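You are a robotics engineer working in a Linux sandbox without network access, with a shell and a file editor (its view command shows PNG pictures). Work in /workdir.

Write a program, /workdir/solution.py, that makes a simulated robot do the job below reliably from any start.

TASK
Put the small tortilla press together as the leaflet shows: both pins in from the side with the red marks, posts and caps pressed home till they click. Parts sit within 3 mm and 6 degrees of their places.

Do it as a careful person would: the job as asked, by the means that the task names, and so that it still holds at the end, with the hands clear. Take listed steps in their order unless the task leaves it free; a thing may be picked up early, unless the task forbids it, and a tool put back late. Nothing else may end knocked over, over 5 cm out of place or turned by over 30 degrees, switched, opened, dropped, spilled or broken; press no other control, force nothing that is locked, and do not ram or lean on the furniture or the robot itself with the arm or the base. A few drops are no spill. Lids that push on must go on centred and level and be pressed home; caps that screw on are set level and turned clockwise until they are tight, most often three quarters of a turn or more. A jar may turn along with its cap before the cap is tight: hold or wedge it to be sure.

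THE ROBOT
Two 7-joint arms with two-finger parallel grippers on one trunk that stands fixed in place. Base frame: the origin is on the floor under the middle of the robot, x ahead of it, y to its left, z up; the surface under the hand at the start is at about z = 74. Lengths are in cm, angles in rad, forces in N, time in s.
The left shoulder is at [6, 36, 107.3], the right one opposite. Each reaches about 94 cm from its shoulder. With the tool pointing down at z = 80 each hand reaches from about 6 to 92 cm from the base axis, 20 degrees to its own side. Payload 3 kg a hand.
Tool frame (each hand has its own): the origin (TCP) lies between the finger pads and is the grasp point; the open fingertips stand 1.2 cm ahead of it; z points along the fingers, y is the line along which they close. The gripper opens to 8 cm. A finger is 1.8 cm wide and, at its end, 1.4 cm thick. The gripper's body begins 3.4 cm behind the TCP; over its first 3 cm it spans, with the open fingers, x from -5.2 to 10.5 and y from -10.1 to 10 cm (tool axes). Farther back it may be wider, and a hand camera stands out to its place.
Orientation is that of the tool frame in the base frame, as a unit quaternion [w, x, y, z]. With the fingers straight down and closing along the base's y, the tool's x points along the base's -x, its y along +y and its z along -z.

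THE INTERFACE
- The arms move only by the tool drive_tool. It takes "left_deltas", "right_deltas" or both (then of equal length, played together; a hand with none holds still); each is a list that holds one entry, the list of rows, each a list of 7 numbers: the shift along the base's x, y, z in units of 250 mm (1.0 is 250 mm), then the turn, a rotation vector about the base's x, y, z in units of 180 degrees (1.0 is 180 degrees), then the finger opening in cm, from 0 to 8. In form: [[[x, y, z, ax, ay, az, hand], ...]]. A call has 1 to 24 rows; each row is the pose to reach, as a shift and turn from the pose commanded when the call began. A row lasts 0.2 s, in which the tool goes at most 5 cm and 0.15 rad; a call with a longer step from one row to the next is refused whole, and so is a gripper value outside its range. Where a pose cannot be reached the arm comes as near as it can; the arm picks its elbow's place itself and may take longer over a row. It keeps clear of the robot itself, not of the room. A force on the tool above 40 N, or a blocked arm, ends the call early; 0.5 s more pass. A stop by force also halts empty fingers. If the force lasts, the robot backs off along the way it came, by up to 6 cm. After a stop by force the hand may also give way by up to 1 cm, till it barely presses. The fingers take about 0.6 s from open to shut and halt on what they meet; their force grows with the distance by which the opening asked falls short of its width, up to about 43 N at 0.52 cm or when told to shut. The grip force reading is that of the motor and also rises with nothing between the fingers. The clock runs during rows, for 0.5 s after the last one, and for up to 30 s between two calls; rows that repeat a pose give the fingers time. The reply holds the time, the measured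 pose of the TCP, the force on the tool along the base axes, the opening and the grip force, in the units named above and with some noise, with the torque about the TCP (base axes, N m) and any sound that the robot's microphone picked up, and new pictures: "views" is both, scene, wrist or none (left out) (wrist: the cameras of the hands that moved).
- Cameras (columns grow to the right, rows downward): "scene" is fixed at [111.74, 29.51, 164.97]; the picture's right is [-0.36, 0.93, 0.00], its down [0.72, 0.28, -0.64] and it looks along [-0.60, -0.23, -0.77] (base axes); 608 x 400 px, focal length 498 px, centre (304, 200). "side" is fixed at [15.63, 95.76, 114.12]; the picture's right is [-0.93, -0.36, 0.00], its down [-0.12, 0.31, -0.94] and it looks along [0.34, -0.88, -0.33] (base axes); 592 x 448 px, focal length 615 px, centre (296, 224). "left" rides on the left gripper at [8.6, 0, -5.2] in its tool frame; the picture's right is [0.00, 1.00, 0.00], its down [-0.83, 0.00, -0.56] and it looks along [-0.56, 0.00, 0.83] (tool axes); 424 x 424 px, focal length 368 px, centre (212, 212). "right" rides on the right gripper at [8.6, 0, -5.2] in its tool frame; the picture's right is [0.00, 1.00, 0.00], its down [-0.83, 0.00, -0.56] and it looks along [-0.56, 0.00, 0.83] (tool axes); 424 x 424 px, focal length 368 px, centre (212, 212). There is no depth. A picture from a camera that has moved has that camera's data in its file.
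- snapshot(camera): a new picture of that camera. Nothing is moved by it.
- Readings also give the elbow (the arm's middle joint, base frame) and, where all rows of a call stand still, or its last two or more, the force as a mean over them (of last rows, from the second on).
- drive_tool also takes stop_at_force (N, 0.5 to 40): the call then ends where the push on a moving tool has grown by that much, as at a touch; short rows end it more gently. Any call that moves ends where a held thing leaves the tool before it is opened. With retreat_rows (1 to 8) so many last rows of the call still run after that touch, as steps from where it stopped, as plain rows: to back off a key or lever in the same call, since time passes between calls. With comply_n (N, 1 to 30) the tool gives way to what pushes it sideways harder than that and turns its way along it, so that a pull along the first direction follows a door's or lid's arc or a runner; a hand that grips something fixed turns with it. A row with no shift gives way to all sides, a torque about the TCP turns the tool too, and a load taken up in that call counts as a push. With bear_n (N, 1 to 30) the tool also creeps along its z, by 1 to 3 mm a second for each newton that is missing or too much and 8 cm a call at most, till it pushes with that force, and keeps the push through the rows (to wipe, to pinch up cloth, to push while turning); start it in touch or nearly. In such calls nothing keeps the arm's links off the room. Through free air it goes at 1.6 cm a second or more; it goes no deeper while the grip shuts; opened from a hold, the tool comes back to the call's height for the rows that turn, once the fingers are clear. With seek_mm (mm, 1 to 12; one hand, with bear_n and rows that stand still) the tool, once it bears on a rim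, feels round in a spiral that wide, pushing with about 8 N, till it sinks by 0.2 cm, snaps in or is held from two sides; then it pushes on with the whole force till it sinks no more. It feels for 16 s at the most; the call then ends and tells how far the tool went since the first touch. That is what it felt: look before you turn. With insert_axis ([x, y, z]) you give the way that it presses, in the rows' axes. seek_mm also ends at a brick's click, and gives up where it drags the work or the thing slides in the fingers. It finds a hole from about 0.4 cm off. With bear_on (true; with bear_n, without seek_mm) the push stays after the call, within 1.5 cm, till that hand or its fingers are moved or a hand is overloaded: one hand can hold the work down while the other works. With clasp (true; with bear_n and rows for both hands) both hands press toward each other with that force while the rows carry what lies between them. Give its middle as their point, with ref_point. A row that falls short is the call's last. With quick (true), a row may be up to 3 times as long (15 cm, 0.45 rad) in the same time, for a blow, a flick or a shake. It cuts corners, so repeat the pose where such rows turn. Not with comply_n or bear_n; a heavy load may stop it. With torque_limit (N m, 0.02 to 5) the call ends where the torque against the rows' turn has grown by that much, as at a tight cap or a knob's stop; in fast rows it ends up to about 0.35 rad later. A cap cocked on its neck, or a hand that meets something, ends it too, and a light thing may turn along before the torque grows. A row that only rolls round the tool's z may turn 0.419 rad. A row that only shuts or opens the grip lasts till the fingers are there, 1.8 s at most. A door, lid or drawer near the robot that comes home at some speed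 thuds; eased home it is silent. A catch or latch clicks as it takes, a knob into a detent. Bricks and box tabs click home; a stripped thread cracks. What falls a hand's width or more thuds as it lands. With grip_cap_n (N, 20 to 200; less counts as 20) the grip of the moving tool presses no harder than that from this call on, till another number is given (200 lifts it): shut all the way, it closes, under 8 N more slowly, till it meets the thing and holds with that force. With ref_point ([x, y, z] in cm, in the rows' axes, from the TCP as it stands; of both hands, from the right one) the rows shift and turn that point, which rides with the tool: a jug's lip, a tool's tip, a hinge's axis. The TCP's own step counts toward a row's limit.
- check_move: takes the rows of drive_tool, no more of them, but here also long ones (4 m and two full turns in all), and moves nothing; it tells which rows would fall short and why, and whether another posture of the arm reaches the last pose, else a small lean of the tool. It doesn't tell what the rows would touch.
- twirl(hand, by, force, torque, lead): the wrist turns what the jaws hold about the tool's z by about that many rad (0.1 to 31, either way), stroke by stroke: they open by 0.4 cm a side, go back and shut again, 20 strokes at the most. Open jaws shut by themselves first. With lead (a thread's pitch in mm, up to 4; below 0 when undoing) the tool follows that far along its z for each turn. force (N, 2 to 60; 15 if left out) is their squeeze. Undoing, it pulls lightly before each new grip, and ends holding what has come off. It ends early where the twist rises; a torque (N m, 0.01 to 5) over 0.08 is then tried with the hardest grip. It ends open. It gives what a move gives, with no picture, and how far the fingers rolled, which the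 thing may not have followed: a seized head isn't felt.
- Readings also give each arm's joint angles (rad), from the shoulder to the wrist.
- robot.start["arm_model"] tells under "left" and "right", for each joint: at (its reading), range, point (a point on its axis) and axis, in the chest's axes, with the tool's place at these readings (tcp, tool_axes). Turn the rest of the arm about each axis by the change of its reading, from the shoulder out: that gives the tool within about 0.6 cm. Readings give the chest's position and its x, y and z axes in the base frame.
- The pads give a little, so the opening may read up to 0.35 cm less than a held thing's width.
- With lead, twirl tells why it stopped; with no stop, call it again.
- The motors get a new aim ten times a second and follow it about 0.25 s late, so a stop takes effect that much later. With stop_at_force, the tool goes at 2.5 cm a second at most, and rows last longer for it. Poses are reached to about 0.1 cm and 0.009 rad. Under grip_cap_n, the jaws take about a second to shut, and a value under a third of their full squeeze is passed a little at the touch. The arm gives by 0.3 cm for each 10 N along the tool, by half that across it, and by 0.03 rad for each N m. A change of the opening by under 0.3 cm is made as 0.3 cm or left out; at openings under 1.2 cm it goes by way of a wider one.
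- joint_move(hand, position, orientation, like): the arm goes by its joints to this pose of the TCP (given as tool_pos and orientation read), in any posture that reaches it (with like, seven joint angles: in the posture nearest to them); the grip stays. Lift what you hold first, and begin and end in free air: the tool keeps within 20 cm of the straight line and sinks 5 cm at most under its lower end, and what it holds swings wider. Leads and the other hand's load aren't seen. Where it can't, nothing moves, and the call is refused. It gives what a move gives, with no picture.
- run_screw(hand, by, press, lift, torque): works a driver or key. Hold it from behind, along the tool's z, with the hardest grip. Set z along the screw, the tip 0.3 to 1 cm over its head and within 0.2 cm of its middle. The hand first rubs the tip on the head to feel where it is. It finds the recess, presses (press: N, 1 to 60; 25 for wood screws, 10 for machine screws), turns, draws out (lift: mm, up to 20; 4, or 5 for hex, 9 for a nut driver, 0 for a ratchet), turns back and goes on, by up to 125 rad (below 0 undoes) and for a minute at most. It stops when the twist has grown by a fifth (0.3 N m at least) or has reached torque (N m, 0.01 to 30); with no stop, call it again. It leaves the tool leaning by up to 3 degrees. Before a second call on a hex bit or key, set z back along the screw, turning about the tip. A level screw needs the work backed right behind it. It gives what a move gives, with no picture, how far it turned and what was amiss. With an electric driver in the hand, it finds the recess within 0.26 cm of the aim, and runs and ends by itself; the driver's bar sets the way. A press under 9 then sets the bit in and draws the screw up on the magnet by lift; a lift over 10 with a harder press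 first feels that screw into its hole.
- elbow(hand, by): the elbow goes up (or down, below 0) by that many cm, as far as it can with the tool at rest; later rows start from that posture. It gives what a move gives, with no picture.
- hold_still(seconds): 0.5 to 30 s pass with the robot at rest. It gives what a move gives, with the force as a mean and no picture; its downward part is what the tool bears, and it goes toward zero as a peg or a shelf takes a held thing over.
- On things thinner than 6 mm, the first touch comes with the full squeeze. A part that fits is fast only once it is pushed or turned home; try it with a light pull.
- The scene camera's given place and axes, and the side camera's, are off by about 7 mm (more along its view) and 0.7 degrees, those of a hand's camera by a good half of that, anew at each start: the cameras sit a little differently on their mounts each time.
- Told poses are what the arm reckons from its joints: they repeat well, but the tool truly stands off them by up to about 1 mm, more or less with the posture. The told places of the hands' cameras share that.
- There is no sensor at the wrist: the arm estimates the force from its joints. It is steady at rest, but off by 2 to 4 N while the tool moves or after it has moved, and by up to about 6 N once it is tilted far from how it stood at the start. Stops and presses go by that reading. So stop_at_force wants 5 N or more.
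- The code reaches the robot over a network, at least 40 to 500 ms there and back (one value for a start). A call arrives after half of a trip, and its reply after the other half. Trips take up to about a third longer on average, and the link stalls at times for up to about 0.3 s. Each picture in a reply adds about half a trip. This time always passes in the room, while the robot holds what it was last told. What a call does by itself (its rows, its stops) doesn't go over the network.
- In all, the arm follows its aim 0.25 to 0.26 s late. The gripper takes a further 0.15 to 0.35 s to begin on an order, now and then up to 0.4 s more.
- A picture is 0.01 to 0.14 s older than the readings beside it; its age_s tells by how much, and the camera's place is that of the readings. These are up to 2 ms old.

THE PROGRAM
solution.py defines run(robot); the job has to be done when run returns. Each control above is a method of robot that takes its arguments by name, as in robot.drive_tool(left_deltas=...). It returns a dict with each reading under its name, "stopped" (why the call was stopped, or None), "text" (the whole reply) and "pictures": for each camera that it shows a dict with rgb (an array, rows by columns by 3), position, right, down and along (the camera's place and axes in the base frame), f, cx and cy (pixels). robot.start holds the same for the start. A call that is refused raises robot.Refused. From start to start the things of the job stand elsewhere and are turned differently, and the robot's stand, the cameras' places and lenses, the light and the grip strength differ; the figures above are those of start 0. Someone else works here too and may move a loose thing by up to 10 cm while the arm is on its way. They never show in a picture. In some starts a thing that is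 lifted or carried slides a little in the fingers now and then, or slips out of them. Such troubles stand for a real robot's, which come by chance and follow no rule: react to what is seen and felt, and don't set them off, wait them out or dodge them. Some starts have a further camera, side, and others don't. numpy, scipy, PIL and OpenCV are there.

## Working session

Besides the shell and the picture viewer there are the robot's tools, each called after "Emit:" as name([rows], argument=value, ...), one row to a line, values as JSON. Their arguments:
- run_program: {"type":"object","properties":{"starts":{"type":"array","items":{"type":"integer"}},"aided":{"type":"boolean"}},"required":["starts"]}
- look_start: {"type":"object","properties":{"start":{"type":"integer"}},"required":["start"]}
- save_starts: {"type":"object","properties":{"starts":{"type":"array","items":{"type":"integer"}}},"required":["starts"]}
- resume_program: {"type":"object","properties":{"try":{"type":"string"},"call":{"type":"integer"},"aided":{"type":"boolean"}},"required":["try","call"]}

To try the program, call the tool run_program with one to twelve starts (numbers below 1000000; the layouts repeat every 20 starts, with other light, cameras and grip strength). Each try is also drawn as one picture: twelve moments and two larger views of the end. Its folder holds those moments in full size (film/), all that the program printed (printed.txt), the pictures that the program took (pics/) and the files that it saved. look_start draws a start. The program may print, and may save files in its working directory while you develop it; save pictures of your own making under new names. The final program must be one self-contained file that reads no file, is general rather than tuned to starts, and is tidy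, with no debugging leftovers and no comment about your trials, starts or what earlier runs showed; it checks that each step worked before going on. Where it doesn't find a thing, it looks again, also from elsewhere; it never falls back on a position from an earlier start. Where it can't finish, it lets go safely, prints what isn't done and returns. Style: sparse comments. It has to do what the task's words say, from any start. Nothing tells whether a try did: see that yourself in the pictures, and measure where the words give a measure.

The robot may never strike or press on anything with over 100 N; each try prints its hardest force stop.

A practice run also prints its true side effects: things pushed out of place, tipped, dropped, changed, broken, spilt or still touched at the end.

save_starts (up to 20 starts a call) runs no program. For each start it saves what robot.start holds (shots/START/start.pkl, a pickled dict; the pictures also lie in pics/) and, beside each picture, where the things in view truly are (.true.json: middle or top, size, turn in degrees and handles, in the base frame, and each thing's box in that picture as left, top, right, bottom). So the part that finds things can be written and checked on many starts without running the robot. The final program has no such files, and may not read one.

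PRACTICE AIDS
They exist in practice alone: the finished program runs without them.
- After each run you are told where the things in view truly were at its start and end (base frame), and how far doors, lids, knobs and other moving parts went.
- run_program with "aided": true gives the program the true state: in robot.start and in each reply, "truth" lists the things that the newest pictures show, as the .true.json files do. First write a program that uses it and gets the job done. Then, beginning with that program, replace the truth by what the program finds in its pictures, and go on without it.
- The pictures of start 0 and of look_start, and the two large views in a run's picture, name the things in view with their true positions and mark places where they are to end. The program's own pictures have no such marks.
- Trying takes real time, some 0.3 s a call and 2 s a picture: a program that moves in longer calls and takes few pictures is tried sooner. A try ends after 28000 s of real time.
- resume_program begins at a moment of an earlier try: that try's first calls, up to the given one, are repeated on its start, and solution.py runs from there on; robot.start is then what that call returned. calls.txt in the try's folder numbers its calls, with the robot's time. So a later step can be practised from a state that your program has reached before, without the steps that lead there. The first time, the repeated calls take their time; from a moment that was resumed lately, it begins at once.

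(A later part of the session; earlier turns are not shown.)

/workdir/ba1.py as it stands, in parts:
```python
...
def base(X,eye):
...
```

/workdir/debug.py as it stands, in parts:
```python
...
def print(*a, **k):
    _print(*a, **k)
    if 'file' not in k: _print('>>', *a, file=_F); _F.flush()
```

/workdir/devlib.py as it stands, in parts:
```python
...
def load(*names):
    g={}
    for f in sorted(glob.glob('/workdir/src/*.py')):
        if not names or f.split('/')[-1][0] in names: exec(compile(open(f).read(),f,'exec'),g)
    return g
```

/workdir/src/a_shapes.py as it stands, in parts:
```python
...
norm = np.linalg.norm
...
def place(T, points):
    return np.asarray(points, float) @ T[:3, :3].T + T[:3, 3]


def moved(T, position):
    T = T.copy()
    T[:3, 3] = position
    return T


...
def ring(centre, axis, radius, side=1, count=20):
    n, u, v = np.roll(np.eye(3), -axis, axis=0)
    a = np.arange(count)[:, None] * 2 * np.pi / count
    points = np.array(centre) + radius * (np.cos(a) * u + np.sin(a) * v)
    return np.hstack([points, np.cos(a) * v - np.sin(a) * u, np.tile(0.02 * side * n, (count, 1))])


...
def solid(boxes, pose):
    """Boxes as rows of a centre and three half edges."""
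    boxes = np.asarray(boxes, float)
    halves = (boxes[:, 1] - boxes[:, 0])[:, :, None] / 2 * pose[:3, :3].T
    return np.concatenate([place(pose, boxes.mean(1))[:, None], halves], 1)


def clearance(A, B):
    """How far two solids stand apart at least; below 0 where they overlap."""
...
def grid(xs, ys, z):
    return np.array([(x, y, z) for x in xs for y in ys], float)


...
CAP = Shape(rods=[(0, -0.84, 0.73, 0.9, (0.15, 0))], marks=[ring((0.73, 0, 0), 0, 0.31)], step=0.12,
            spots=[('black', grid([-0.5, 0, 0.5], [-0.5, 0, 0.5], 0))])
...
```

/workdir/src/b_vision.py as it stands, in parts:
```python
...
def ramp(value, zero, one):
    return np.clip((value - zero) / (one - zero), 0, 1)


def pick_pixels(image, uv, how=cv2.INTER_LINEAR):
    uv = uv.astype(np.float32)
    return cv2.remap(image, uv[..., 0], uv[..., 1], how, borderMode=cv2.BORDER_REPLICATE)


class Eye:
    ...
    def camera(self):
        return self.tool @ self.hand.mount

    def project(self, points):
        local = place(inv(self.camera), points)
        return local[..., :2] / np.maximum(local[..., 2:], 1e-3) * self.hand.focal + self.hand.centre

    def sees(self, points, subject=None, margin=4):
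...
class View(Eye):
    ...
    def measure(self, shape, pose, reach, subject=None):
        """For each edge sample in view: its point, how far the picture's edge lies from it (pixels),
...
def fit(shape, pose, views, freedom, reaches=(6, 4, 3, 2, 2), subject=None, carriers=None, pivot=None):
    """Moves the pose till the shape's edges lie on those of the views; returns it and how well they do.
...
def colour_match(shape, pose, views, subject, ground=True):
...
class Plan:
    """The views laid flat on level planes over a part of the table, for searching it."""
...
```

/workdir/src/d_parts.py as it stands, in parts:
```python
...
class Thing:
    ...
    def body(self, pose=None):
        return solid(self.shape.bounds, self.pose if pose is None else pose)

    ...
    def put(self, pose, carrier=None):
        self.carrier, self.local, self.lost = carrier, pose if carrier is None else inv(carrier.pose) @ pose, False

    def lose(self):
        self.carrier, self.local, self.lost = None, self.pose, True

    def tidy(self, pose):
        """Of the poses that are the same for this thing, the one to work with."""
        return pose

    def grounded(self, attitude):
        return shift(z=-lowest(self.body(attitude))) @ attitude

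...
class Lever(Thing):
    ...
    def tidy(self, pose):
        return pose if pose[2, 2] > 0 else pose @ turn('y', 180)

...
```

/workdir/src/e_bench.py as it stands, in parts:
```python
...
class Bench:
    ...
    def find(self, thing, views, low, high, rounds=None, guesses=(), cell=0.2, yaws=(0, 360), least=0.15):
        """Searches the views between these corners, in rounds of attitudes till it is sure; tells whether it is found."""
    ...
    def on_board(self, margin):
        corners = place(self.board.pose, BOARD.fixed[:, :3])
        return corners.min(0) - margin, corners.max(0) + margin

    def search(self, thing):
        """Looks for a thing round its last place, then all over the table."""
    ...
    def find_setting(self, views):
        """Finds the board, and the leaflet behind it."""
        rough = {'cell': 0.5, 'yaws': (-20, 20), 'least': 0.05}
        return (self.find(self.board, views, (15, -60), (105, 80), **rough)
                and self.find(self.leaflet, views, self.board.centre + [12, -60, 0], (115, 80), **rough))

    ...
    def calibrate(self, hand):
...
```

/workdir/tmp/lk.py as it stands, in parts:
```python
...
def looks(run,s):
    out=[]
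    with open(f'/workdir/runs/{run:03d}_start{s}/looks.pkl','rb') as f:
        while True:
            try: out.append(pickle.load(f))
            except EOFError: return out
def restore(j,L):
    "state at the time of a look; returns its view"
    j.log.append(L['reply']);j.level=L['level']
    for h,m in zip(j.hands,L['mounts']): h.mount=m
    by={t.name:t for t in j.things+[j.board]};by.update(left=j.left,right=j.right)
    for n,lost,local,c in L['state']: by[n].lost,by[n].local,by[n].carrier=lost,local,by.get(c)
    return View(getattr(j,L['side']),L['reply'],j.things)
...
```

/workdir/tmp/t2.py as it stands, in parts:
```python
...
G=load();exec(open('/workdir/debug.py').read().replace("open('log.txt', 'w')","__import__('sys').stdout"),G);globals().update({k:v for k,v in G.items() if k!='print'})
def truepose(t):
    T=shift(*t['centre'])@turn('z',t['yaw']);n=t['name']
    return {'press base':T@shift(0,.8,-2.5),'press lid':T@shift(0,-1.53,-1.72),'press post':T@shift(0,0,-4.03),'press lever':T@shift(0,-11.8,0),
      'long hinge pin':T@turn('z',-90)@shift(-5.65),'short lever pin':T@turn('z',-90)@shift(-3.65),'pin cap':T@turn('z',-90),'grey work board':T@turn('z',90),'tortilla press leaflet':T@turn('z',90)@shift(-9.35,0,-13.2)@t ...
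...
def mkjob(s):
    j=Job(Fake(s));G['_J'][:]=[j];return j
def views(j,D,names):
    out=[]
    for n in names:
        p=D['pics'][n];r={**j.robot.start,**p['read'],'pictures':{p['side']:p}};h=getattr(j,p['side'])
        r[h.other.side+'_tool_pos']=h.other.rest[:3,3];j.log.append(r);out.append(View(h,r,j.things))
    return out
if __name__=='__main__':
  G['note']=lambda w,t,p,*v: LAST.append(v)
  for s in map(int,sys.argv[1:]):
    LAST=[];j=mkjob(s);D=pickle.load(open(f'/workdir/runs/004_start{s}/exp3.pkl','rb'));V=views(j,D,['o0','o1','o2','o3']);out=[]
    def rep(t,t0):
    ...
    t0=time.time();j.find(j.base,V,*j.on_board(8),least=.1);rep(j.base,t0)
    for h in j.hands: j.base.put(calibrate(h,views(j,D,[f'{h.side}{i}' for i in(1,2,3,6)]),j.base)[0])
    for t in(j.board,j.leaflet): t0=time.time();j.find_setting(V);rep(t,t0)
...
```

```bash
cd /workdir && cat > tmp/v3.py <<'EOF'
from lk import *
for run,s,n in ((19,1,48),):
  for L in looks(run,s)[:n]:
    r=L['reply'];print(int(r['time']),L['side'][0],*[f"{h[0]}: {np.round(r[h+'_joint angles'],1)} e{np.round(r[h+'_elbow']).astype(int)}" for h in('left','right')])
print(pickle.load(open('/workdir/shots/0/start.pkl','rb'))['arm_model']['left'])
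EOF
cd tmp; python3 v3.py | sed -E 's/  +/ /g; s/\[ /[/g'
```

```text
2 l l: [-0. -0.3 -0.2 2. -0.1 1.7 -0.2] e[5 37 140] r: [0.2 0.3 0.1 1.7 -0. 1.2 0.4] e[22 -31 136]
5 l l: [0.2 -0.2 0.1 2. 0.1 1.7 0.3] e[7 35 140] r: [0.2 0.3 0.1 1.7 -0. 1.2 0.4] e[22 -31 136]
11 r l: [-0.2 -0.4 -0.4 2.6 -0.2 1. -0.4] e[-1 38 139] r: [0.4 0. 0.2 1.7 0.2 1.7 0.6] e[13 -31 139]
14 r l: [-0.2 -0.4 -0.4 2.6 -0.2 1. -0.4] e[-1 38 139] r: [0.2 -0.3 -0. 2. 0.1 1.7 0.2] e[5 -36 140]
25 l l: [0.3 0.2 0.2 2.1 0.2 1.3 0.3] e[18 32 137] r: [-0.1 -0.5 -0.4 2.6 -0.2 1. -0.4] e[-1 -39 139]
29 l l: [0.3 -0.2 0.2 2.6 0. 0.8 -0.3] e[8 34 140] r: [-0.1 -0.5 -0.4 2.6 -0.2 1. -0.4] e[-1 -39 139]
32 l l: [0.3 -0.1 0. 2.6 0. 0.7 -1.2] e[9 35 140] r: [-0.1 -0.5 -0.4 2.6 -0.2 1. -0.4] e[-1 -39 139]
37 l l: [0.3 -0.1 0.3 2.5 0.2 0.8 1.2] e[9 32 140] r: [-0.1 -0.5 -0.4 2.6 -0.2 1. -0.4] e[-1 -39 139]
46 r l: [-0.1 -0.5 -0.4 2.6 -0.2 1. -0.3] e[-2 39 139] r: [0.6 0.6 0.3 1.4 0.2 1.4 0.8] e[26 -20 128]
49 r l: [-0.1 -0.5 -0.4 2.6 -0.2 1. -0.3] e[-2 39 139] r: [0.6 0.3 0.4 1.9 -0.1 1. 0.2] e[19 -24 135]
52 r l: [-0.1 -0.5 -0.4 2.6 -0.2 1. -0.3] e[-2 39 139] r: [0.4 0.3 0.4 2. -0.2 0.9 -0.6] e[20 -26 135]
58 r l: [-0.1 -0.5 -0.4 2.6 -0.2 1. -0.3] e[-2 39 139] r: [0.8 0.4 0.2 1.8 0. 0.9 1.7] e[19 -20 132]
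89 r l: [-0.1 -0.5 -0.4 2.6 -0.2 1. -0.3] e[-2 39 139] r: [0.2 0.7 0.8 1.7 -0.5 1.5 -2.9] e[29 -25 127]
94 r l: [-0.1 -0.5 -0.4 2.6 -0.2 1. -0.3] e[-2 39 139] r: [-0.3 0.4 0.9 2.3 0.2 0.9 -2.2] e[24 -34 135]
101 r l: [-0.1 -0.5 -0.4 2.6 -0.2 1. -0.3] e[-2 39 139] r: [0.2 0.3 0.6 2.5 -0.3 0.5 -0.5] e[19 -29 136]
112 r l: [-0.1 -0.5 -0.4 2.6 -0.2 1. -0.3] e[-2 39 139] r: [0.5 0.6 0.6 2. -0.5 0.7 -0.3] e[25 -22 130]
119 l l: [0.5 0.3 -0.4 2. 0.4 1.3 -2.7] e[22 32 136] r: [0.5 0.6 0.6 2. -0.5 0.7 -0.3] e[25 -21 130]
123 l l: [0.7 0.5 -0.2 1.6 0.1 1.5 -3.2] e[25 23 131] r: [0.5 0.6 0.6 2. -0.5 0.7 -0.3] e[25 -21 130]
153 r l: [-0. -0.5 -0.5 2.6 -0.3 1. -0.3] e[-2 39 139] r: [0.1 0.8 0.9 1.9 -0.3 0.6 -1. ] e[32 -27 125]
158 r l: [-0. -0.5 -0.5 2.6 -0.3 1. -0.3] e[-2 39 139] r: [1. 0.5 0.2 1.8 -0.4 0.7 0.9] e[17 -16 131]
163 r l: [-0. -0.5 -0.5 2.6 -0.3 1. -0.3] e[-2 39 139] r: [0.8 0.8 0.5 1.5 -0.4 0.9 -0.2] e[24 -14 123]
175 r l: [-0.1 -0.5 -0.5 2.6 -0.3 1. -0.3] e[-2 39 139] r: [0.5 0.5 0.5 2.1 -0.4 0.7 -0.4] e[22 -23 132]
182 l l: [0.5 0.3 -0.3 2. 0.4 1.3 -2.7] e[22 31 135] r: [0.5 0.5 0.5 2.1 -0.4 0.7 -0.4] e[22 -23 132]
186 l l: [0.7 0.6 -0.1 1.5 0.1 1.5 -3.1] e[25 21 129] r: [0.5 0.5 0.5 2.1 -0.4 0.7 -0.4] e[22 -23 132]
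218 l l: [0.1 -0. -0.5 2.5 -0.1 0.7 -0.3] e[13 39 139] r: [-0.4 -0.4 -0.1 2.6 -0. 1. -0.5] e[1 -34 139]
224 l l: [-0.3 0.6 -0.2 1.8 0.4 1.3 -2.8] e[28 45 130] r: [-0.4 -0.4 -0.1 2.6 -0. 1. -0.5] e[1 -34 139]
228 l l: [0. 0.3 -0.3 2.5 0.3 0.4 -2.1] e[23 38 135] r: [-0.4 -0.4 -0.1 2.6 -0. 1. -0.5] e[1 -34 139]
241 l l: [0.5 0.2 -0.1 2.5 0. 0.4 -2.7] e[19 29 136] r: [-0.4 -0.4 -0.1 2.6 -0. 1. -0.5] e[1 -34 139]
246 r l: [0.5 0.2 -0.1 2.5 0. 0.4 -2.7] e[19 29 136] r: [0.5 -0. 0.2 2.5 0.7 0.2 -1. ] e[11 -31 139]
250 r l: [0.5 0.2 -0.1 2.5 0. 0.4 -2.7] e[19 29 136] r: [0.3 0.6 0.2 1.6 0.4 1. -1.8] e[29 -26 128]
272 l l: [0.6 0. -0.3 2.6 0.1 0.3 -0.2] e[15 32 139] r: [-0.3 -0.4 -0.2 2.6 -0.1 0.9 -0.4] e[0 -36 139]
277 l l: [0.2 0.4 -0.1 2. 0.6 1. -2.4] e[26 32 133] r: [-0.3 -0.4 -0.2 2.6 -0.1 0.9 -0.4] e[0 -36 139]
287 r l: [-0.1 -0.5 -0.4 2.6 -0.2 1. -0.4] e[-1 38 139] r: [-0. 0.2 0.5 2.5 -0.7 0.5 1.7] e[21 -32 136]
295 r l: [-0.1 -0.5 -0.4 2.6 -0.2 1. -0.4] e[-1 38 139] r: [-0.8 0.8 1.2 2.2 -0.8 0.9 -1.7] e[30 -48 126]
298 r l: [-0.1 -0.5 -0.4 2.6 -0.2 1. -0.4] e[-1 38 139] r: [-0.6 0.6 0.9 2.4 -0.9 0.6 -0.6] e[28 -42 131]
309 r l: [-0.1 -0.5 -0.4 2.6 -0.2 1. -0.4] e[-1 38 139] r: [-0.2 0.8 0.8 1.9 -0.9 0.8 -0.5] e[34 -36 125]
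314 l l: [0.2 -0.3 0.4 2.6 -0. 0.6 0.7] e[4 33 140] r: [-0.2 0.8 0.8 1.9 -0.9 0.8 -0.5] e[34 -36 125]
319 l l: [0. 0.4 0.3 2.1 0.1 0.7 -1.8] e[25 32 134] r: [-0.2 0.8 0.8 1.9 -0.9 0.8 -0.5] e[34 -36 125]
366 l l: [-0.3 0. 0.3 2.8 0. 0.4 0.1] e[14 35 139] r: [-1.2 -0.5 0.6 2.6 0.3 1. -0.8] e[7 -25 138]
372 l l: [-0.5 0.2 0.3 2.6 0.5 0.8 -2.6] e[19 40 137] r: [-1.2 -0.5 0.6 2.6 0.3 1. -0.8] e[7 -25 138]
375 l l: [-0.5 -0.6 0.5 2.7 0.1 0.8 -2.2] e[-2 27 138] r: [-1.2 -0.5 0.6 2.6 0.3 1. -0.8] e[7 -25 138]
381 l l: [-0.8 -0.8 0.8 2.6 0.5 1.4 -0.4] e[-2 19 134] r: [-1.2 -0.5 0.6 2.6 0.3 1. -0.8] e[7 -25 138]
385 l l: [-2.2 -0.6 2.1 2.2 0.8 1.2 -0.1] e[25 22 130] r: [-1.2 -0.5 0.6 2.6 0.3 1. -0.8] e[7 -25 138]
391 l l: [-2.4 -0.3 2.3 2.5 1.1 0.9 -2.6] e[22 30 135] r: [-1.2 -0.5 0.6 2.6 0.3 1. -0.8] e[7 -25 138]
393 l l: [-2. -0.5 2.2 2.5 0.9 0.5 -2.1] e[20 22 133] r: [-1.2 -0.5 0.6 2.6 0.3 1. -0.8] e[7 -25 138]
409 l l: [-2.2 -0.9 2.3 1.8 0.7 1.5 -1.8] e[28 18 123] r: [-1.2 -0.5 0.6 2.6 0.3 1. -0.8] e[7 -25 138]
417 r l: [-2.2 -0.9 2.3 1.8 0.7 1.5 -1.8] e[28 18 123] r: [0.4 0.5 0.5 2. -1.1 0.4 1.2] e[23 -24 132]
421 r l: [-2.2 -0.9 2.3 1.8 0.7 1.5 -1.8] e[28 18 123] r: [-0.6 0.8 1.2 2.1 -0.6 0.6 -0.6] e[31 -43 127]
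{'at': [0.21694, -0.19635, 0.10838, 2.41554, 0.02688, 0.92223, 0.30578], 'range': [[-2.86234, 2.86234], [-1.72788, 1.72788], [-2.86234, 2.86234], [0.10472, 3.03687], [-2.86234, 2.86234], [-0.57596, 3.12414], [-3.64774, 2.07694]], 'point': [[6.0, 36.0, 0.0], [6.0, 36.0, 0.0], [-0.02, 37.33, 30.99], [7.64, 34.72, 32.59], [41.48, 23.76, 15.94], [41.48, 23.76, 15.94], [49.86, 21.1, 5.23]], 'axis': [[0.0, 0.0, -1.0], [0.2153, 0.9765, 0.0], [0.1905, -0.042, -0.9808], [0.3176, 0.948, 0.0211], [-0.7592, 0.2409, 0.6047], [0.3023, 0.9532, -0.0003], [0.0009, 0.0, 1.0]], 'slides': [False, False, False, False, False, False, False], 'tcp': [49.85, 21.1, -4.77], 'tool_axes': [[-1.0, 0.0012, 0.0009], [0.0012, 1.0, 0.0], [-0.0009, 0.0, -1.0]]}
```

```bash
cd /workdir && cat > solution.py <<'EOF'
import numpy as np
def run(robot):
    s = robot.start
    print(s['right_joint angles'], s['time'])
    r = robot.joint_move(hand='right', position=s['right_tool_pos'], orientation=s['right_orientation'], like=[0.188, -0.094, 0.091, 2.342, 0.01, 0.892, 0.272])
    print(r['text'])
    r = robot.drive_tool(right_deltas=[[[0,0,0,0,0,0,0]]*2+[[0.1,0,0,0,0,0,0]]])
    print(r['right_joint angles'], r['right_tool_pos'], r['right_grip_width'])
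EOF
```

```text
(no output)
```

Emit:
resume_program(try="019_start1", call=234)

```text
start 1: the program ran to its end; ended at 432 s after 2 calls; force stops 0; side effects: tp hinge cap is still touched; picture: runs/021_start1/film.png
truly, at the start (base frame, cm): press base middle [47.0, 14.7, 77.7], turned -89.0 degrees; press lid middle [51.1, 51.8, 76.9], turned -3.0 degrees; press lever middle [59.6, -18.3, 76.7], turned -163.0 degrees; long hinge pin middle [50.4, -11.4, 76.2], turned -179.0 degrees; short lever pin middle [43.5, -13.3, 76.2], turned -179.0 degrees; press post middle [36.4, 28.4, 79.2], turned -89.0 degrees; press post middle [37.2, 0.4, 79.2], turned -89.0 degrees; pin cap middle [49.4, 33.7, 76.4], turned 1.0 degrees; pin cap middle [42.4, 33.6, 76.4], turned 1.0 degrees; grey work board middle [47.8, 14.7, 75.1], turned -89.0 degrees; tortilla press leaflet middle [77.3, 16.5, 87.3], turned -89.0 degrees
truly, at the end (base frame, cm): press base middle [47.0, 14.7, 77.7], turned -89.0 degrees; press lid middle [49.3, 14.7, 79.7], turned -88.0 degrees; press lever middle [59.6, -18.3, 76.7], turned -163.0 degrees; long hinge pin middle [56.8, 14.8, 79.0], turned -179.0 degrees; short lever pin middle [43.5, -13.3, 76.2], turned -179.0 degrees; press post middle [38.1, 12.4, 80.3], turned -89.0 degrees; press post middle [38.0, 16.6, 80.3], turned -89.0 degrees; pin cap middle [56.7, 23.2, 80.0], turned 4.0 degrees; pin cap middle [42.4, 33.6, 76.4], turned 2.0 degrees; grey work board middle [47.8, 14.7, 75.1], turned -89.0 degrees; tortilla press leaflet middle [77.3, 16.5, 87.3], turned -89.0 degrees
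[-2.576, 0.798, 2.122, 2.564, -0.717, 1.185, 0.042] 425.9
time: 431.1
left_tool_pos: [57.22, 23.6, 80.86]
left_orientation: [-0.204, 0.667, 0.685, -0.212]
left_ft_force: [-0.2, 0.7, 0.2]
left_ft_torque: [-0.25, -0.04, -0.17]
left_grip_width: 1.69
left_finger_force: 33.9
left_joint angles: [-2.248, -0.887, 2.323, 1.754, 0.672, 1.463, -1.784]
left_elbow: [28.31, 17.9, 122.9]
right_tool_pos: [40.06, -56.08, 102.92]
right_orientation: [-0.003, 0.003, 1.0, 0.001]
right_ft_force: [-0.8, -0.1, -0.6]
right_ft_torque: [-0.06, 0.02, -0.02]
right_grip_width: 0.0
right_finger_force: 26.3
right_joint angles: [-0.091, -0.452, -0.431, 2.606, -0.223, 0.969, -0.349]
right_elbow: [-1.3, -38.81, 139.01]
chest position: [0.02, 0.0, 107.31]
chest axes: [[1.0, 0.0, 0.0], [0.0, 1.0, 0.0], [0.0, 0.0, 1.0]]
[-0.061, -0.372, -0.429, 2.541, -0.188, 0.956, -0.347] [42.58, -56.06, 102.9] 0.0
```

```bash
cd /workdir && cat > tmp/v1.py <<'EOF'
from lk import *
ims=[]
for run,s in ((19,12),(19,1)):
    Ls=looks(run,s); row=[]
    for L in Ls[1:3]:
        j=mkjob(s);v=restore(j,L)
        row+= [v.rgb[::-1,::-1,::-1].astype(np.uint8), np.dstack([v.colours['black']*255]*3)[::-1,::-1].astype(np.uint8)]
    ims.append(np.hstack(row))
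cv2.imwrite('/workdir/tmp/a.png',np.vstack(ims))
EOF
cd tmp && python3 v1.py
```

```text
(no output)
```

View /workdir/tmp/a.png

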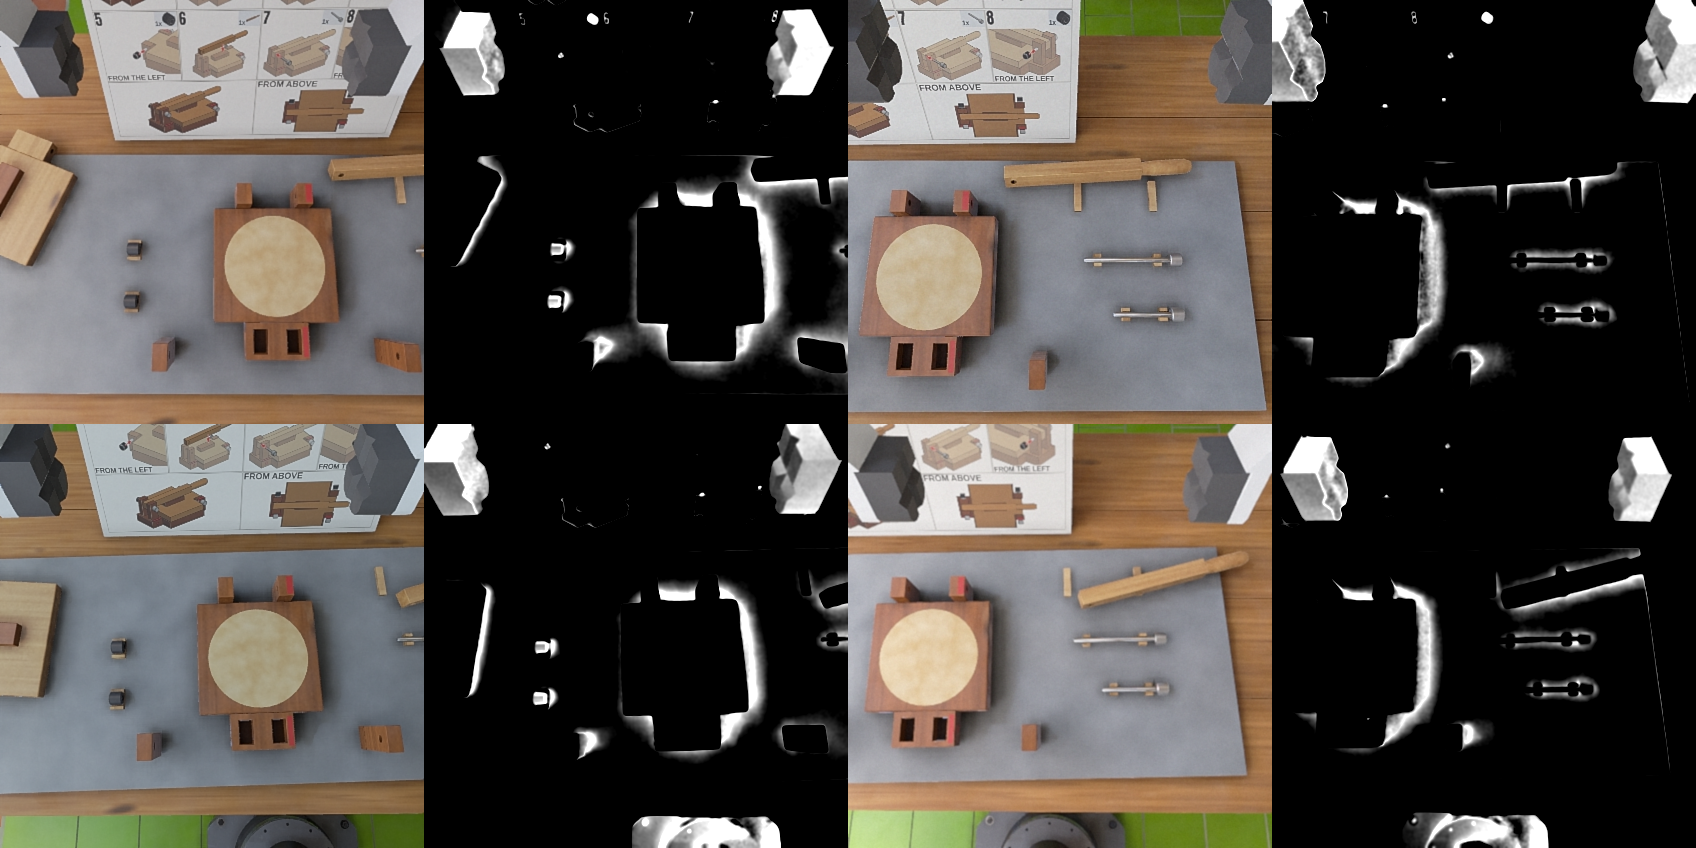

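```bash
cd /workdir && cat > tmp/v4.py <<'EOF'
from lk import *
def gmap(v):
    log = np.log(cv2.GaussianBlur(v.rgb, (0, 0), 1.0) + 8)
    r, g, b = log[:300].reshape(-1, 3).T
    neutral = (abs(r - b + 0.08) < 0.2) & (abs(2 * g - r - b) < 0.2) & (g > 4.1) & (g < 5.4)
    white = np.median(np.c_[r, g, b][neutral], 0) if neutral.sum() > 3000 else np.array([4.89, 4.92, 4.97])
    return (log-white)[...,1].astype(np.float32),white[1]
def rep(v,truth,tag):
    g,w=gmap(v);o=[]
    for t in truth:
        if t['name']=='pin cap':
            p=np.array(t['centre'])+grid([-.5,0,.5],[-.5,0,.5],0)
            if v.sees(p).all(): o.append(np.sort(pick_pixels(g,v.project(p)[None])[0])[[1,4,7]].round(2))
    b=[t for t in truth if t['name']=='press base']
    sh=''
    if b:
        p=place(truepose(b[0]),np.vstack([grid([-8.7,8.7],np.linspace(-7,7,15),0),grid(np.linspace(-7,7,15),[8.3,-8.3],0)]))
        p=p[v.sees(p)]
        if len(p)>5:
            uv=v.project(p)[None];x=pick_pixels(g,uv)[0][pick_pixels(v.colours['grey'],uv)[0]>.7]
            if len(x)>3: sh=np.percentile(x,[5,25]).round(2)
    if o: print(tag,'w %.2f'%w,*o,'shadow',sh)
for s in (0,1,2,3,5,7,10,13):
    j=mkjob(s);D=pickle.load(open(f'/workdir/runs/004_start{s}/exp3.pkl','rb'))
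    for v in views(j,D,['o0','o1','o2'])[1:2]: rep(v,D['truth'],s)
for run,s in ((19,1),(19,12),(18,2)):
    for L in looks(run,s)[1:70:3]:
        j=mkjob(s);v=restore(j,L)
        for t in j.caps: t.lost=True
        rep(v,L['reply']['truth'],f"{s} {L['side']} {L['reply']['time']:.0f} z{v.camera[2,3]:.0f}")
EOF
cd tmp && python3 v4.py | sed -E 's/  +/ /g; s/ \]/]/g'
```

```text
0 w 4.86 [-1.81 -0.6 -0.15] [-1.49 -0.55 -0.2] shadow [-0.67 -0.61]
2 w 4.87 [-0.27 -0.14 -0.05] shadow [-1.1 -0.62]
5 w 4.79 [-0.36 -0.29 -0.15] [-0.34 -0.31 -0.15] shadow [-0.57 -0.21]
13 w 4.92 [-0.62 -0.24 -0.01] [-0.75 -0.28 0.02] shadow [-0.85 -0.83]
1 left 6 z126 w 4.84 [-0.84 -0.55 -0.34] [-0.64 -0.49 -0.39] shadow [-0.47 -0.15]
1 left 38 z102 w 4.86 [-1.41 -1.03 -0.17] [-1.41 -0.86 -0.11] shadow [-0.8 -0.79]
1 right 53 z101 w 5.03 [-1.25 -0.87 -0.05] [-1.2 -0.78 0.] shadow [-0.69 -0.66]
1 left 119 z95 w 4.82 [-0.93 -0.63 -0.41] shadow [-0.76 -0.02]
1 right 158 z95 w 5.15 [-0.88 -0.68 -0.33] shadow [-0.5 -0.17]
1 left 224 z89 w 4.91 [-0.99 -0.7 -0.69] [-0.99 -0.68 -0.65] shadow [-0.3 -0.14]
1 left 375 z110 w 5.04 [-0.88 -0.74 -0.61] [-0.98 -0.74 -0.53] shadow [-0.35 -0.25]
1 left 391 z84 w 5.00 [-0.79 -0.78 -0.71] [-0.9 -0.71 -0.65] shadow [-0.54 -0.29]
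1 left 466 z84 w 4.95 [-1.4 -0.63 -0.23] shadow 
1 right 498 z96 w 5.12 [-1.44 -1.19 -0.79] shadow 
1 right 520 z96 w 5.03 [-1.52 -1.24 -0.9] shadow [-1.08 -1.02]
1 right 540 z96 w 5.03 [-1.5 -1.22 -0.76] shadow 
1 left 571 z90 w 4.96 [-1.41 -0.59 -0.31] shadow 
1 right 600 z96 w 5.07 [-1.45 -1.18 -0.69] shadow 
12 left 7 z126 w 4.94 [-0.45 -0.29 -0.17] [-0.52 -0.33 -0.07] shadow [-0.68 -0.24]
12 left 38 z103 w 4.78 [-0.85 -0.26 -0.11] [-0.98 -0.16 0.] shadow [-0.79 -0.71]
12 right 54 z101 w 4.90 [-0.99 -0.21 0.01] [-1.02 -0.25 0.03] shadow 
12 left 120 z95 w 4.55 [-1.65 -1.1 -0.6] shadow 
12 right 159 z90 w 5.02 [-1.43 -1. -0.4] shadow 
12 left 297 z99 w 4.97 [-0.95 -0.93 -0.59] [-1.13 -0.87 -0.54] shadow 
12 left 445 z84 w 4.82 [-1.09 -0.84 -0.56] [-1.3 -1.08 -0.7] shadow [-0.35 -0.34]
12 left 463 z127 w 5.04 [-0.8 -0.7 -0.59] [-0.83 -0.75 -0.68] shadow 
12 left 521 z127 w 4.97 [-0.73 -0.53 -0.45] [-0.79 -0.57 -0.45] shadow [-0.49 -0.3]
12 left 545 z90 w 4.92 [-0.73 -0.58 -0.54] [-0.82 -0.6 -0.52] shadow 
12 left 562 z111 w 4.94 [-0.72 -0.59 -0.56] [-0.71 -0.69 -0.6] shadow [-0.37 -0.31]
2 left 6 z126 w 5.01 [-0.65 -0.26 -0.03] [-0.6 -0.32 -0.01] shadow [-0.54 -0.22]
2 left 42 z102 w 4.96 [-1.5 -1.2 0.01] shadow [-0.78 -0.64]
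2 right 58 z101 w 4.89 [-1.07 -0.36 -0.06] [-1.05 -0.43 0.04] shadow [-0.99 -0.95]
2 left 98 z89 w 4.99 [-1.75 -1.09 -0.53] shadow 
2 right 123 z91 w 5.21 [-1.74 -1.26 -1.07] [-1.75 -1.26 -0.91] shadow [-1.34 -1.12]
2 left 264 z94 w 4.89 [-1.69 -0.7 -0.14] [-1.28 -1. -0.25] shadow [-0.87 -0.75]
2 right 300 z94 w 5.03 [-1.58 -1.09 -0.67] shadow [-1.29 -1.05]
2 left 416 z87 w 4.99 [-1.11 -0.6 -0.28] [-1.23 -0.61 -0.22] shadow 
2 left 442 z85 w 5.00 [-1. -0.82 -0.67] shadow [-0.35 -0.16]
2 right 560 z108 w 4.90 [-1.25 -0.78 -0.23] shadow [-0.97 -0.94]
2 left 657 z83 w 4.99 [-1.18 -0.85 -0.8] shadow [-0.29 -0.26]
```

```bash
cd /workdir && cat > tmp/b1.py <<'EOF'
from lk import *
G['note']=lambda *a:None
def cases():
    for s in (0,1,2,3,5,7,10,13):
        j=mkjob(s);D=pickle.load(open(f'/workdir/runs/004_start{s}/exp3.pkl','rb'));V=views(j,D,['o0','o1','o2','o3'])
        tr=lambda n:[truepose(x) for x in D['truth'] if x['name']==n]
        j.base.put(tr('press base')[0]);j.find_setting(V)
        for h in j.hands: j.base.put(calibrate(h,views(j,D,[f'{h.side}{i}' for i in(1,2,3,6)]),j.base)[0])
        for t in(j.lid,j.lever,*j.posts,*j.pins): j.find(t,V,*j.on_board(9))
        yield f'o{s}',j,V,j.on_board(9),[T[:3,3] for T in tr('pin cap')]
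    for run,s,ts in ((19,1,(0,372,381,683,704,766,790,839,865)),(19,12,(0,445,455,481,534,562,609,631,682)),(18,2,(0,))):
        A=looks(run,s)
        for t in ts:
            if t==0:
                j=mkjob(s);V=[restore(j,L) for L in A[:4]];restore(j,A[12]);Ls=A[:4];box=j.on_board(9)
            else:
                Ls=[L for L in A if L['reply']['time']<=t+.6][-4:]
                wide=all(L['reply'][L['side']+'_tool_pos'][2]>110 for L in Ls)
                Ls=Ls if wide else Ls[-2:]
                j=mkjob(s);V=[restore(j,L) for L in Ls];c=j.caps[0].centre
                box=j.on_board(14) if wide else (c-14,c+14)
            for c in j.caps: c.lose()
            tr={tuple(x['centre']) for L in Ls for x in L['reply']['truth'] if x['name']=='pin cap'}
            yield f'{s}@{t}',j,V,box,[np.array(x) for x in tr if (np.array(x)[:2]>box[0][:2]+1).all() and (np.array(x)[:2]<box[1][:2]-1).all()]
def closure(V,pose,cap,lo,hi):
    out=[]
    for v in V:
        p,miss,w,_=v.measure(CAP,pose,2,cap)
        if len(p)<20: continue
        w=ramp(1+7*w,lo,hi)*np.exp(-.5*(miss/.8)**2)
        d=v.project(p)-v.project(pose[:3,3][None]);a=np.arctan2(d[:,1],d[:,0]);r=norm(d,axis=1)
        k=((a+np.pi)/(2*np.pi)*8).astype(int)%8;sec=[]
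        for i in range(8):
            m=(k==i)
            if m.any(): m&=r>.8*r[m].max();sec.append(w[m].mean())
        out.append(np.mean(sorted(sec)[:3]))
    return np.mean(out) if out else 0
if __name__=='__main__':
    rows=[]
    for tag,j,V,box,tr in cases():
        cap=j.caps[0];plan=Plan(V,*box,cap,.2);others=np.concatenate([t.body() for t in j.things if t.known])
        for rest in (cap.rests[0],cap.grounded(cap.fallen[0])):
            for pose in plan.search(CAP,rest,j.level,10,(0,360)):
                pose,e=fit(CAP,pose,V,cap.slack,(6,4,3,2,2),cap);pose=cap.tidy(pose)
                col=colour_match(CAP,pose,V,cap)
                ringp=moved(np.eye(4),[*pose[:2,3],j.level]);P=place(ringp,ring((0,0,0),2,2.4,count=16)[:,:3])
                vals=np.concatenate([pick_pixels(v.colours['grey']*(1-v.colours['black']),v.project(P)[None])[0][v.sees(P,cap)] for v in V])
                rows.append((tag,min([norm(pose[:3,3]-x) for x in tr]+[99]),e,col,vals.mean() if len(vals) else 1,closure(V,pose,cap,1,8),clearance(solid(CAP.cores,pose),others),*pose[:3,3],len(tr)))
    pickle.dump(rows,open('b1.pkl','wb'))
EOF
cd tmp && time python3 b1.py && cat > b2.py <<'EOF'
import pickle,numpy as np
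R=pickle.load(open('b1.pkl','rb'))
for tag in dict.fromkeys(r[0] for r in R):
    A=np.array([r[1:] for r in R if r[0]==tag]);o=[]
    ok=A[:,5]>-.3
    for f in (A[:,1]*A[:,2],A[:,1]*A[:,2]*ok,A[:,1]*A[:,2]*(.2+.8*np.minimum(1,A[:,3]/.8))*ok,A[:,2]*(A[:,1]+A[:,4])/2*ok,(.5+.5*A[:,2])*(A[:,1]+A[:,4])/2*(.4+.6*np.minimum(1,A[:,3]/.8))*ok):
        t=A[:,0]<.8;far=A[:,0]>1.5
        ts={}
        for a,x in zip(A[t],f[t]): ts[round(a[6]/3),round(a[7]/3)]=max(x,ts.get((round(a[6]/3),round(a[7]/3)),0))
        o.append('%.2f/%.2f'%(min(ts.values()) if ts else -1,f[far].max() if far.any() else 0))
    print(tag.ljust(8),len(ts),int(A[0,-1]),*o)
EOF
python3 b2.py
```

```text
o0       2 2 0.61/0.21 0.61/0.21 0.61/0.19 0.51/0.12 0.51/0.11
o1       3 2 0.52/0.44 0.52/0.44 0.52/0.44 0.41/0.24 0.41/0.24
o2       2 2 0.67/0.22 0.67/0.22 0.67/0.16 0.65/0.12 0.65/0.10
o3       3 2 0.64/0.21 0.64/0.21 0.64/0.16 0.46/0.13 0.47/0.11
o5       3 2 0.55/0.51 0.55/0.51 0.55/0.33 0.45/0.28 0.45/0.23
o7       3 2 0.48/0.14 0.48/0.14 0.48/0.13 0.41/0.08 0.41/0.10
o10      2 2 0.54/0.32 0.54/0.32 0.54/0.32 0.43/0.18 0.43/0.18
o13      3 2 0.40/0.20 0.40/0.20 0.40/0.18 0.23/0.14 0.23/0.12
1@0      2 2 0.58/0.48 0.58/0.48 0.58/0.48 0.48/0.29 0.48/0.29
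1@372    3 2 0.48/0.14 0.48/0.14 0.41/0.11 0.36/0.07 0.33/0.06
1@381    3 2 0.48/0.16 0.48/0.16 0.48/0.16 0.33/0.08 0.33/0.08
1@683    2 2 0.55/0.34 0.55/0.34 0.55/0.34 0.43/0.17 0.43/0.17
1@704    2 1 0.46/0.61 0.46/0.61 0.46/0.61 0.40/0.47 0.40/0.47
1@766    2 2 0.58/0.29 0.58/0.29 0.57/0.23 0.48/0.19 0.48/0.17
1@790    0 0 -1.00/0.63 -1.00/0.63 -1.00/0.63 -1.00/0.47 -1.00/0.47
1@839    2 2 0.73/0.21 0.73/0.21 0.70/0.11 0.52/0.15 0.52/0.16
1@865    2 2 0.63/0.16 0.63/0.16 0.59/0.16 0.52/0.08 0.52/0.08
12@0     2 2 0.67/0.34 0.67/0.32 0.67/0.31 0.49/0.20 0.50/0.20
12@445   2 2 0.62/0.30 0.62/0.30 0.58/0.26 0.44/0.16 0.42/0.15
12@455   2 2 0.60/0.14 0.60/0.14 0.60/0.13 0.48/0.08 0.48/0.07
12@481   2 2 0.64/0.19 0.64/0.12 0.64/0.05 0.51/0.06 0.51/0.03
12@534   2 2 0.66/0.37 0.66/0.00 0.66/0.00 0.55/0.00 0.55/0.00
12@562   2 2 0.57/0.22 0.57/0.22 0.57/0.21 0.47/0.12 0.47/0.11
12@609   2 2 0.59/0.09 0.59/0.09 0.59/0.07 0.49/0.04 0.49/0.04
12@631   2 2 0.63/0.16 0.63/0.16 0.63/0.08 0.45/0.08 0.45/0.06
12@682   0 0 -1.00/0.39 -1.00/0.39 -1.00/0.39 -1.00/0.25 -1.00/0.25
2@0      3 2 0.50/0.20 0.50/0.20 0.50/0.20 0.46/0.13 0.47/0.14
real	2m37.245s
user	2m43.163s
sys	0m2.577s
```

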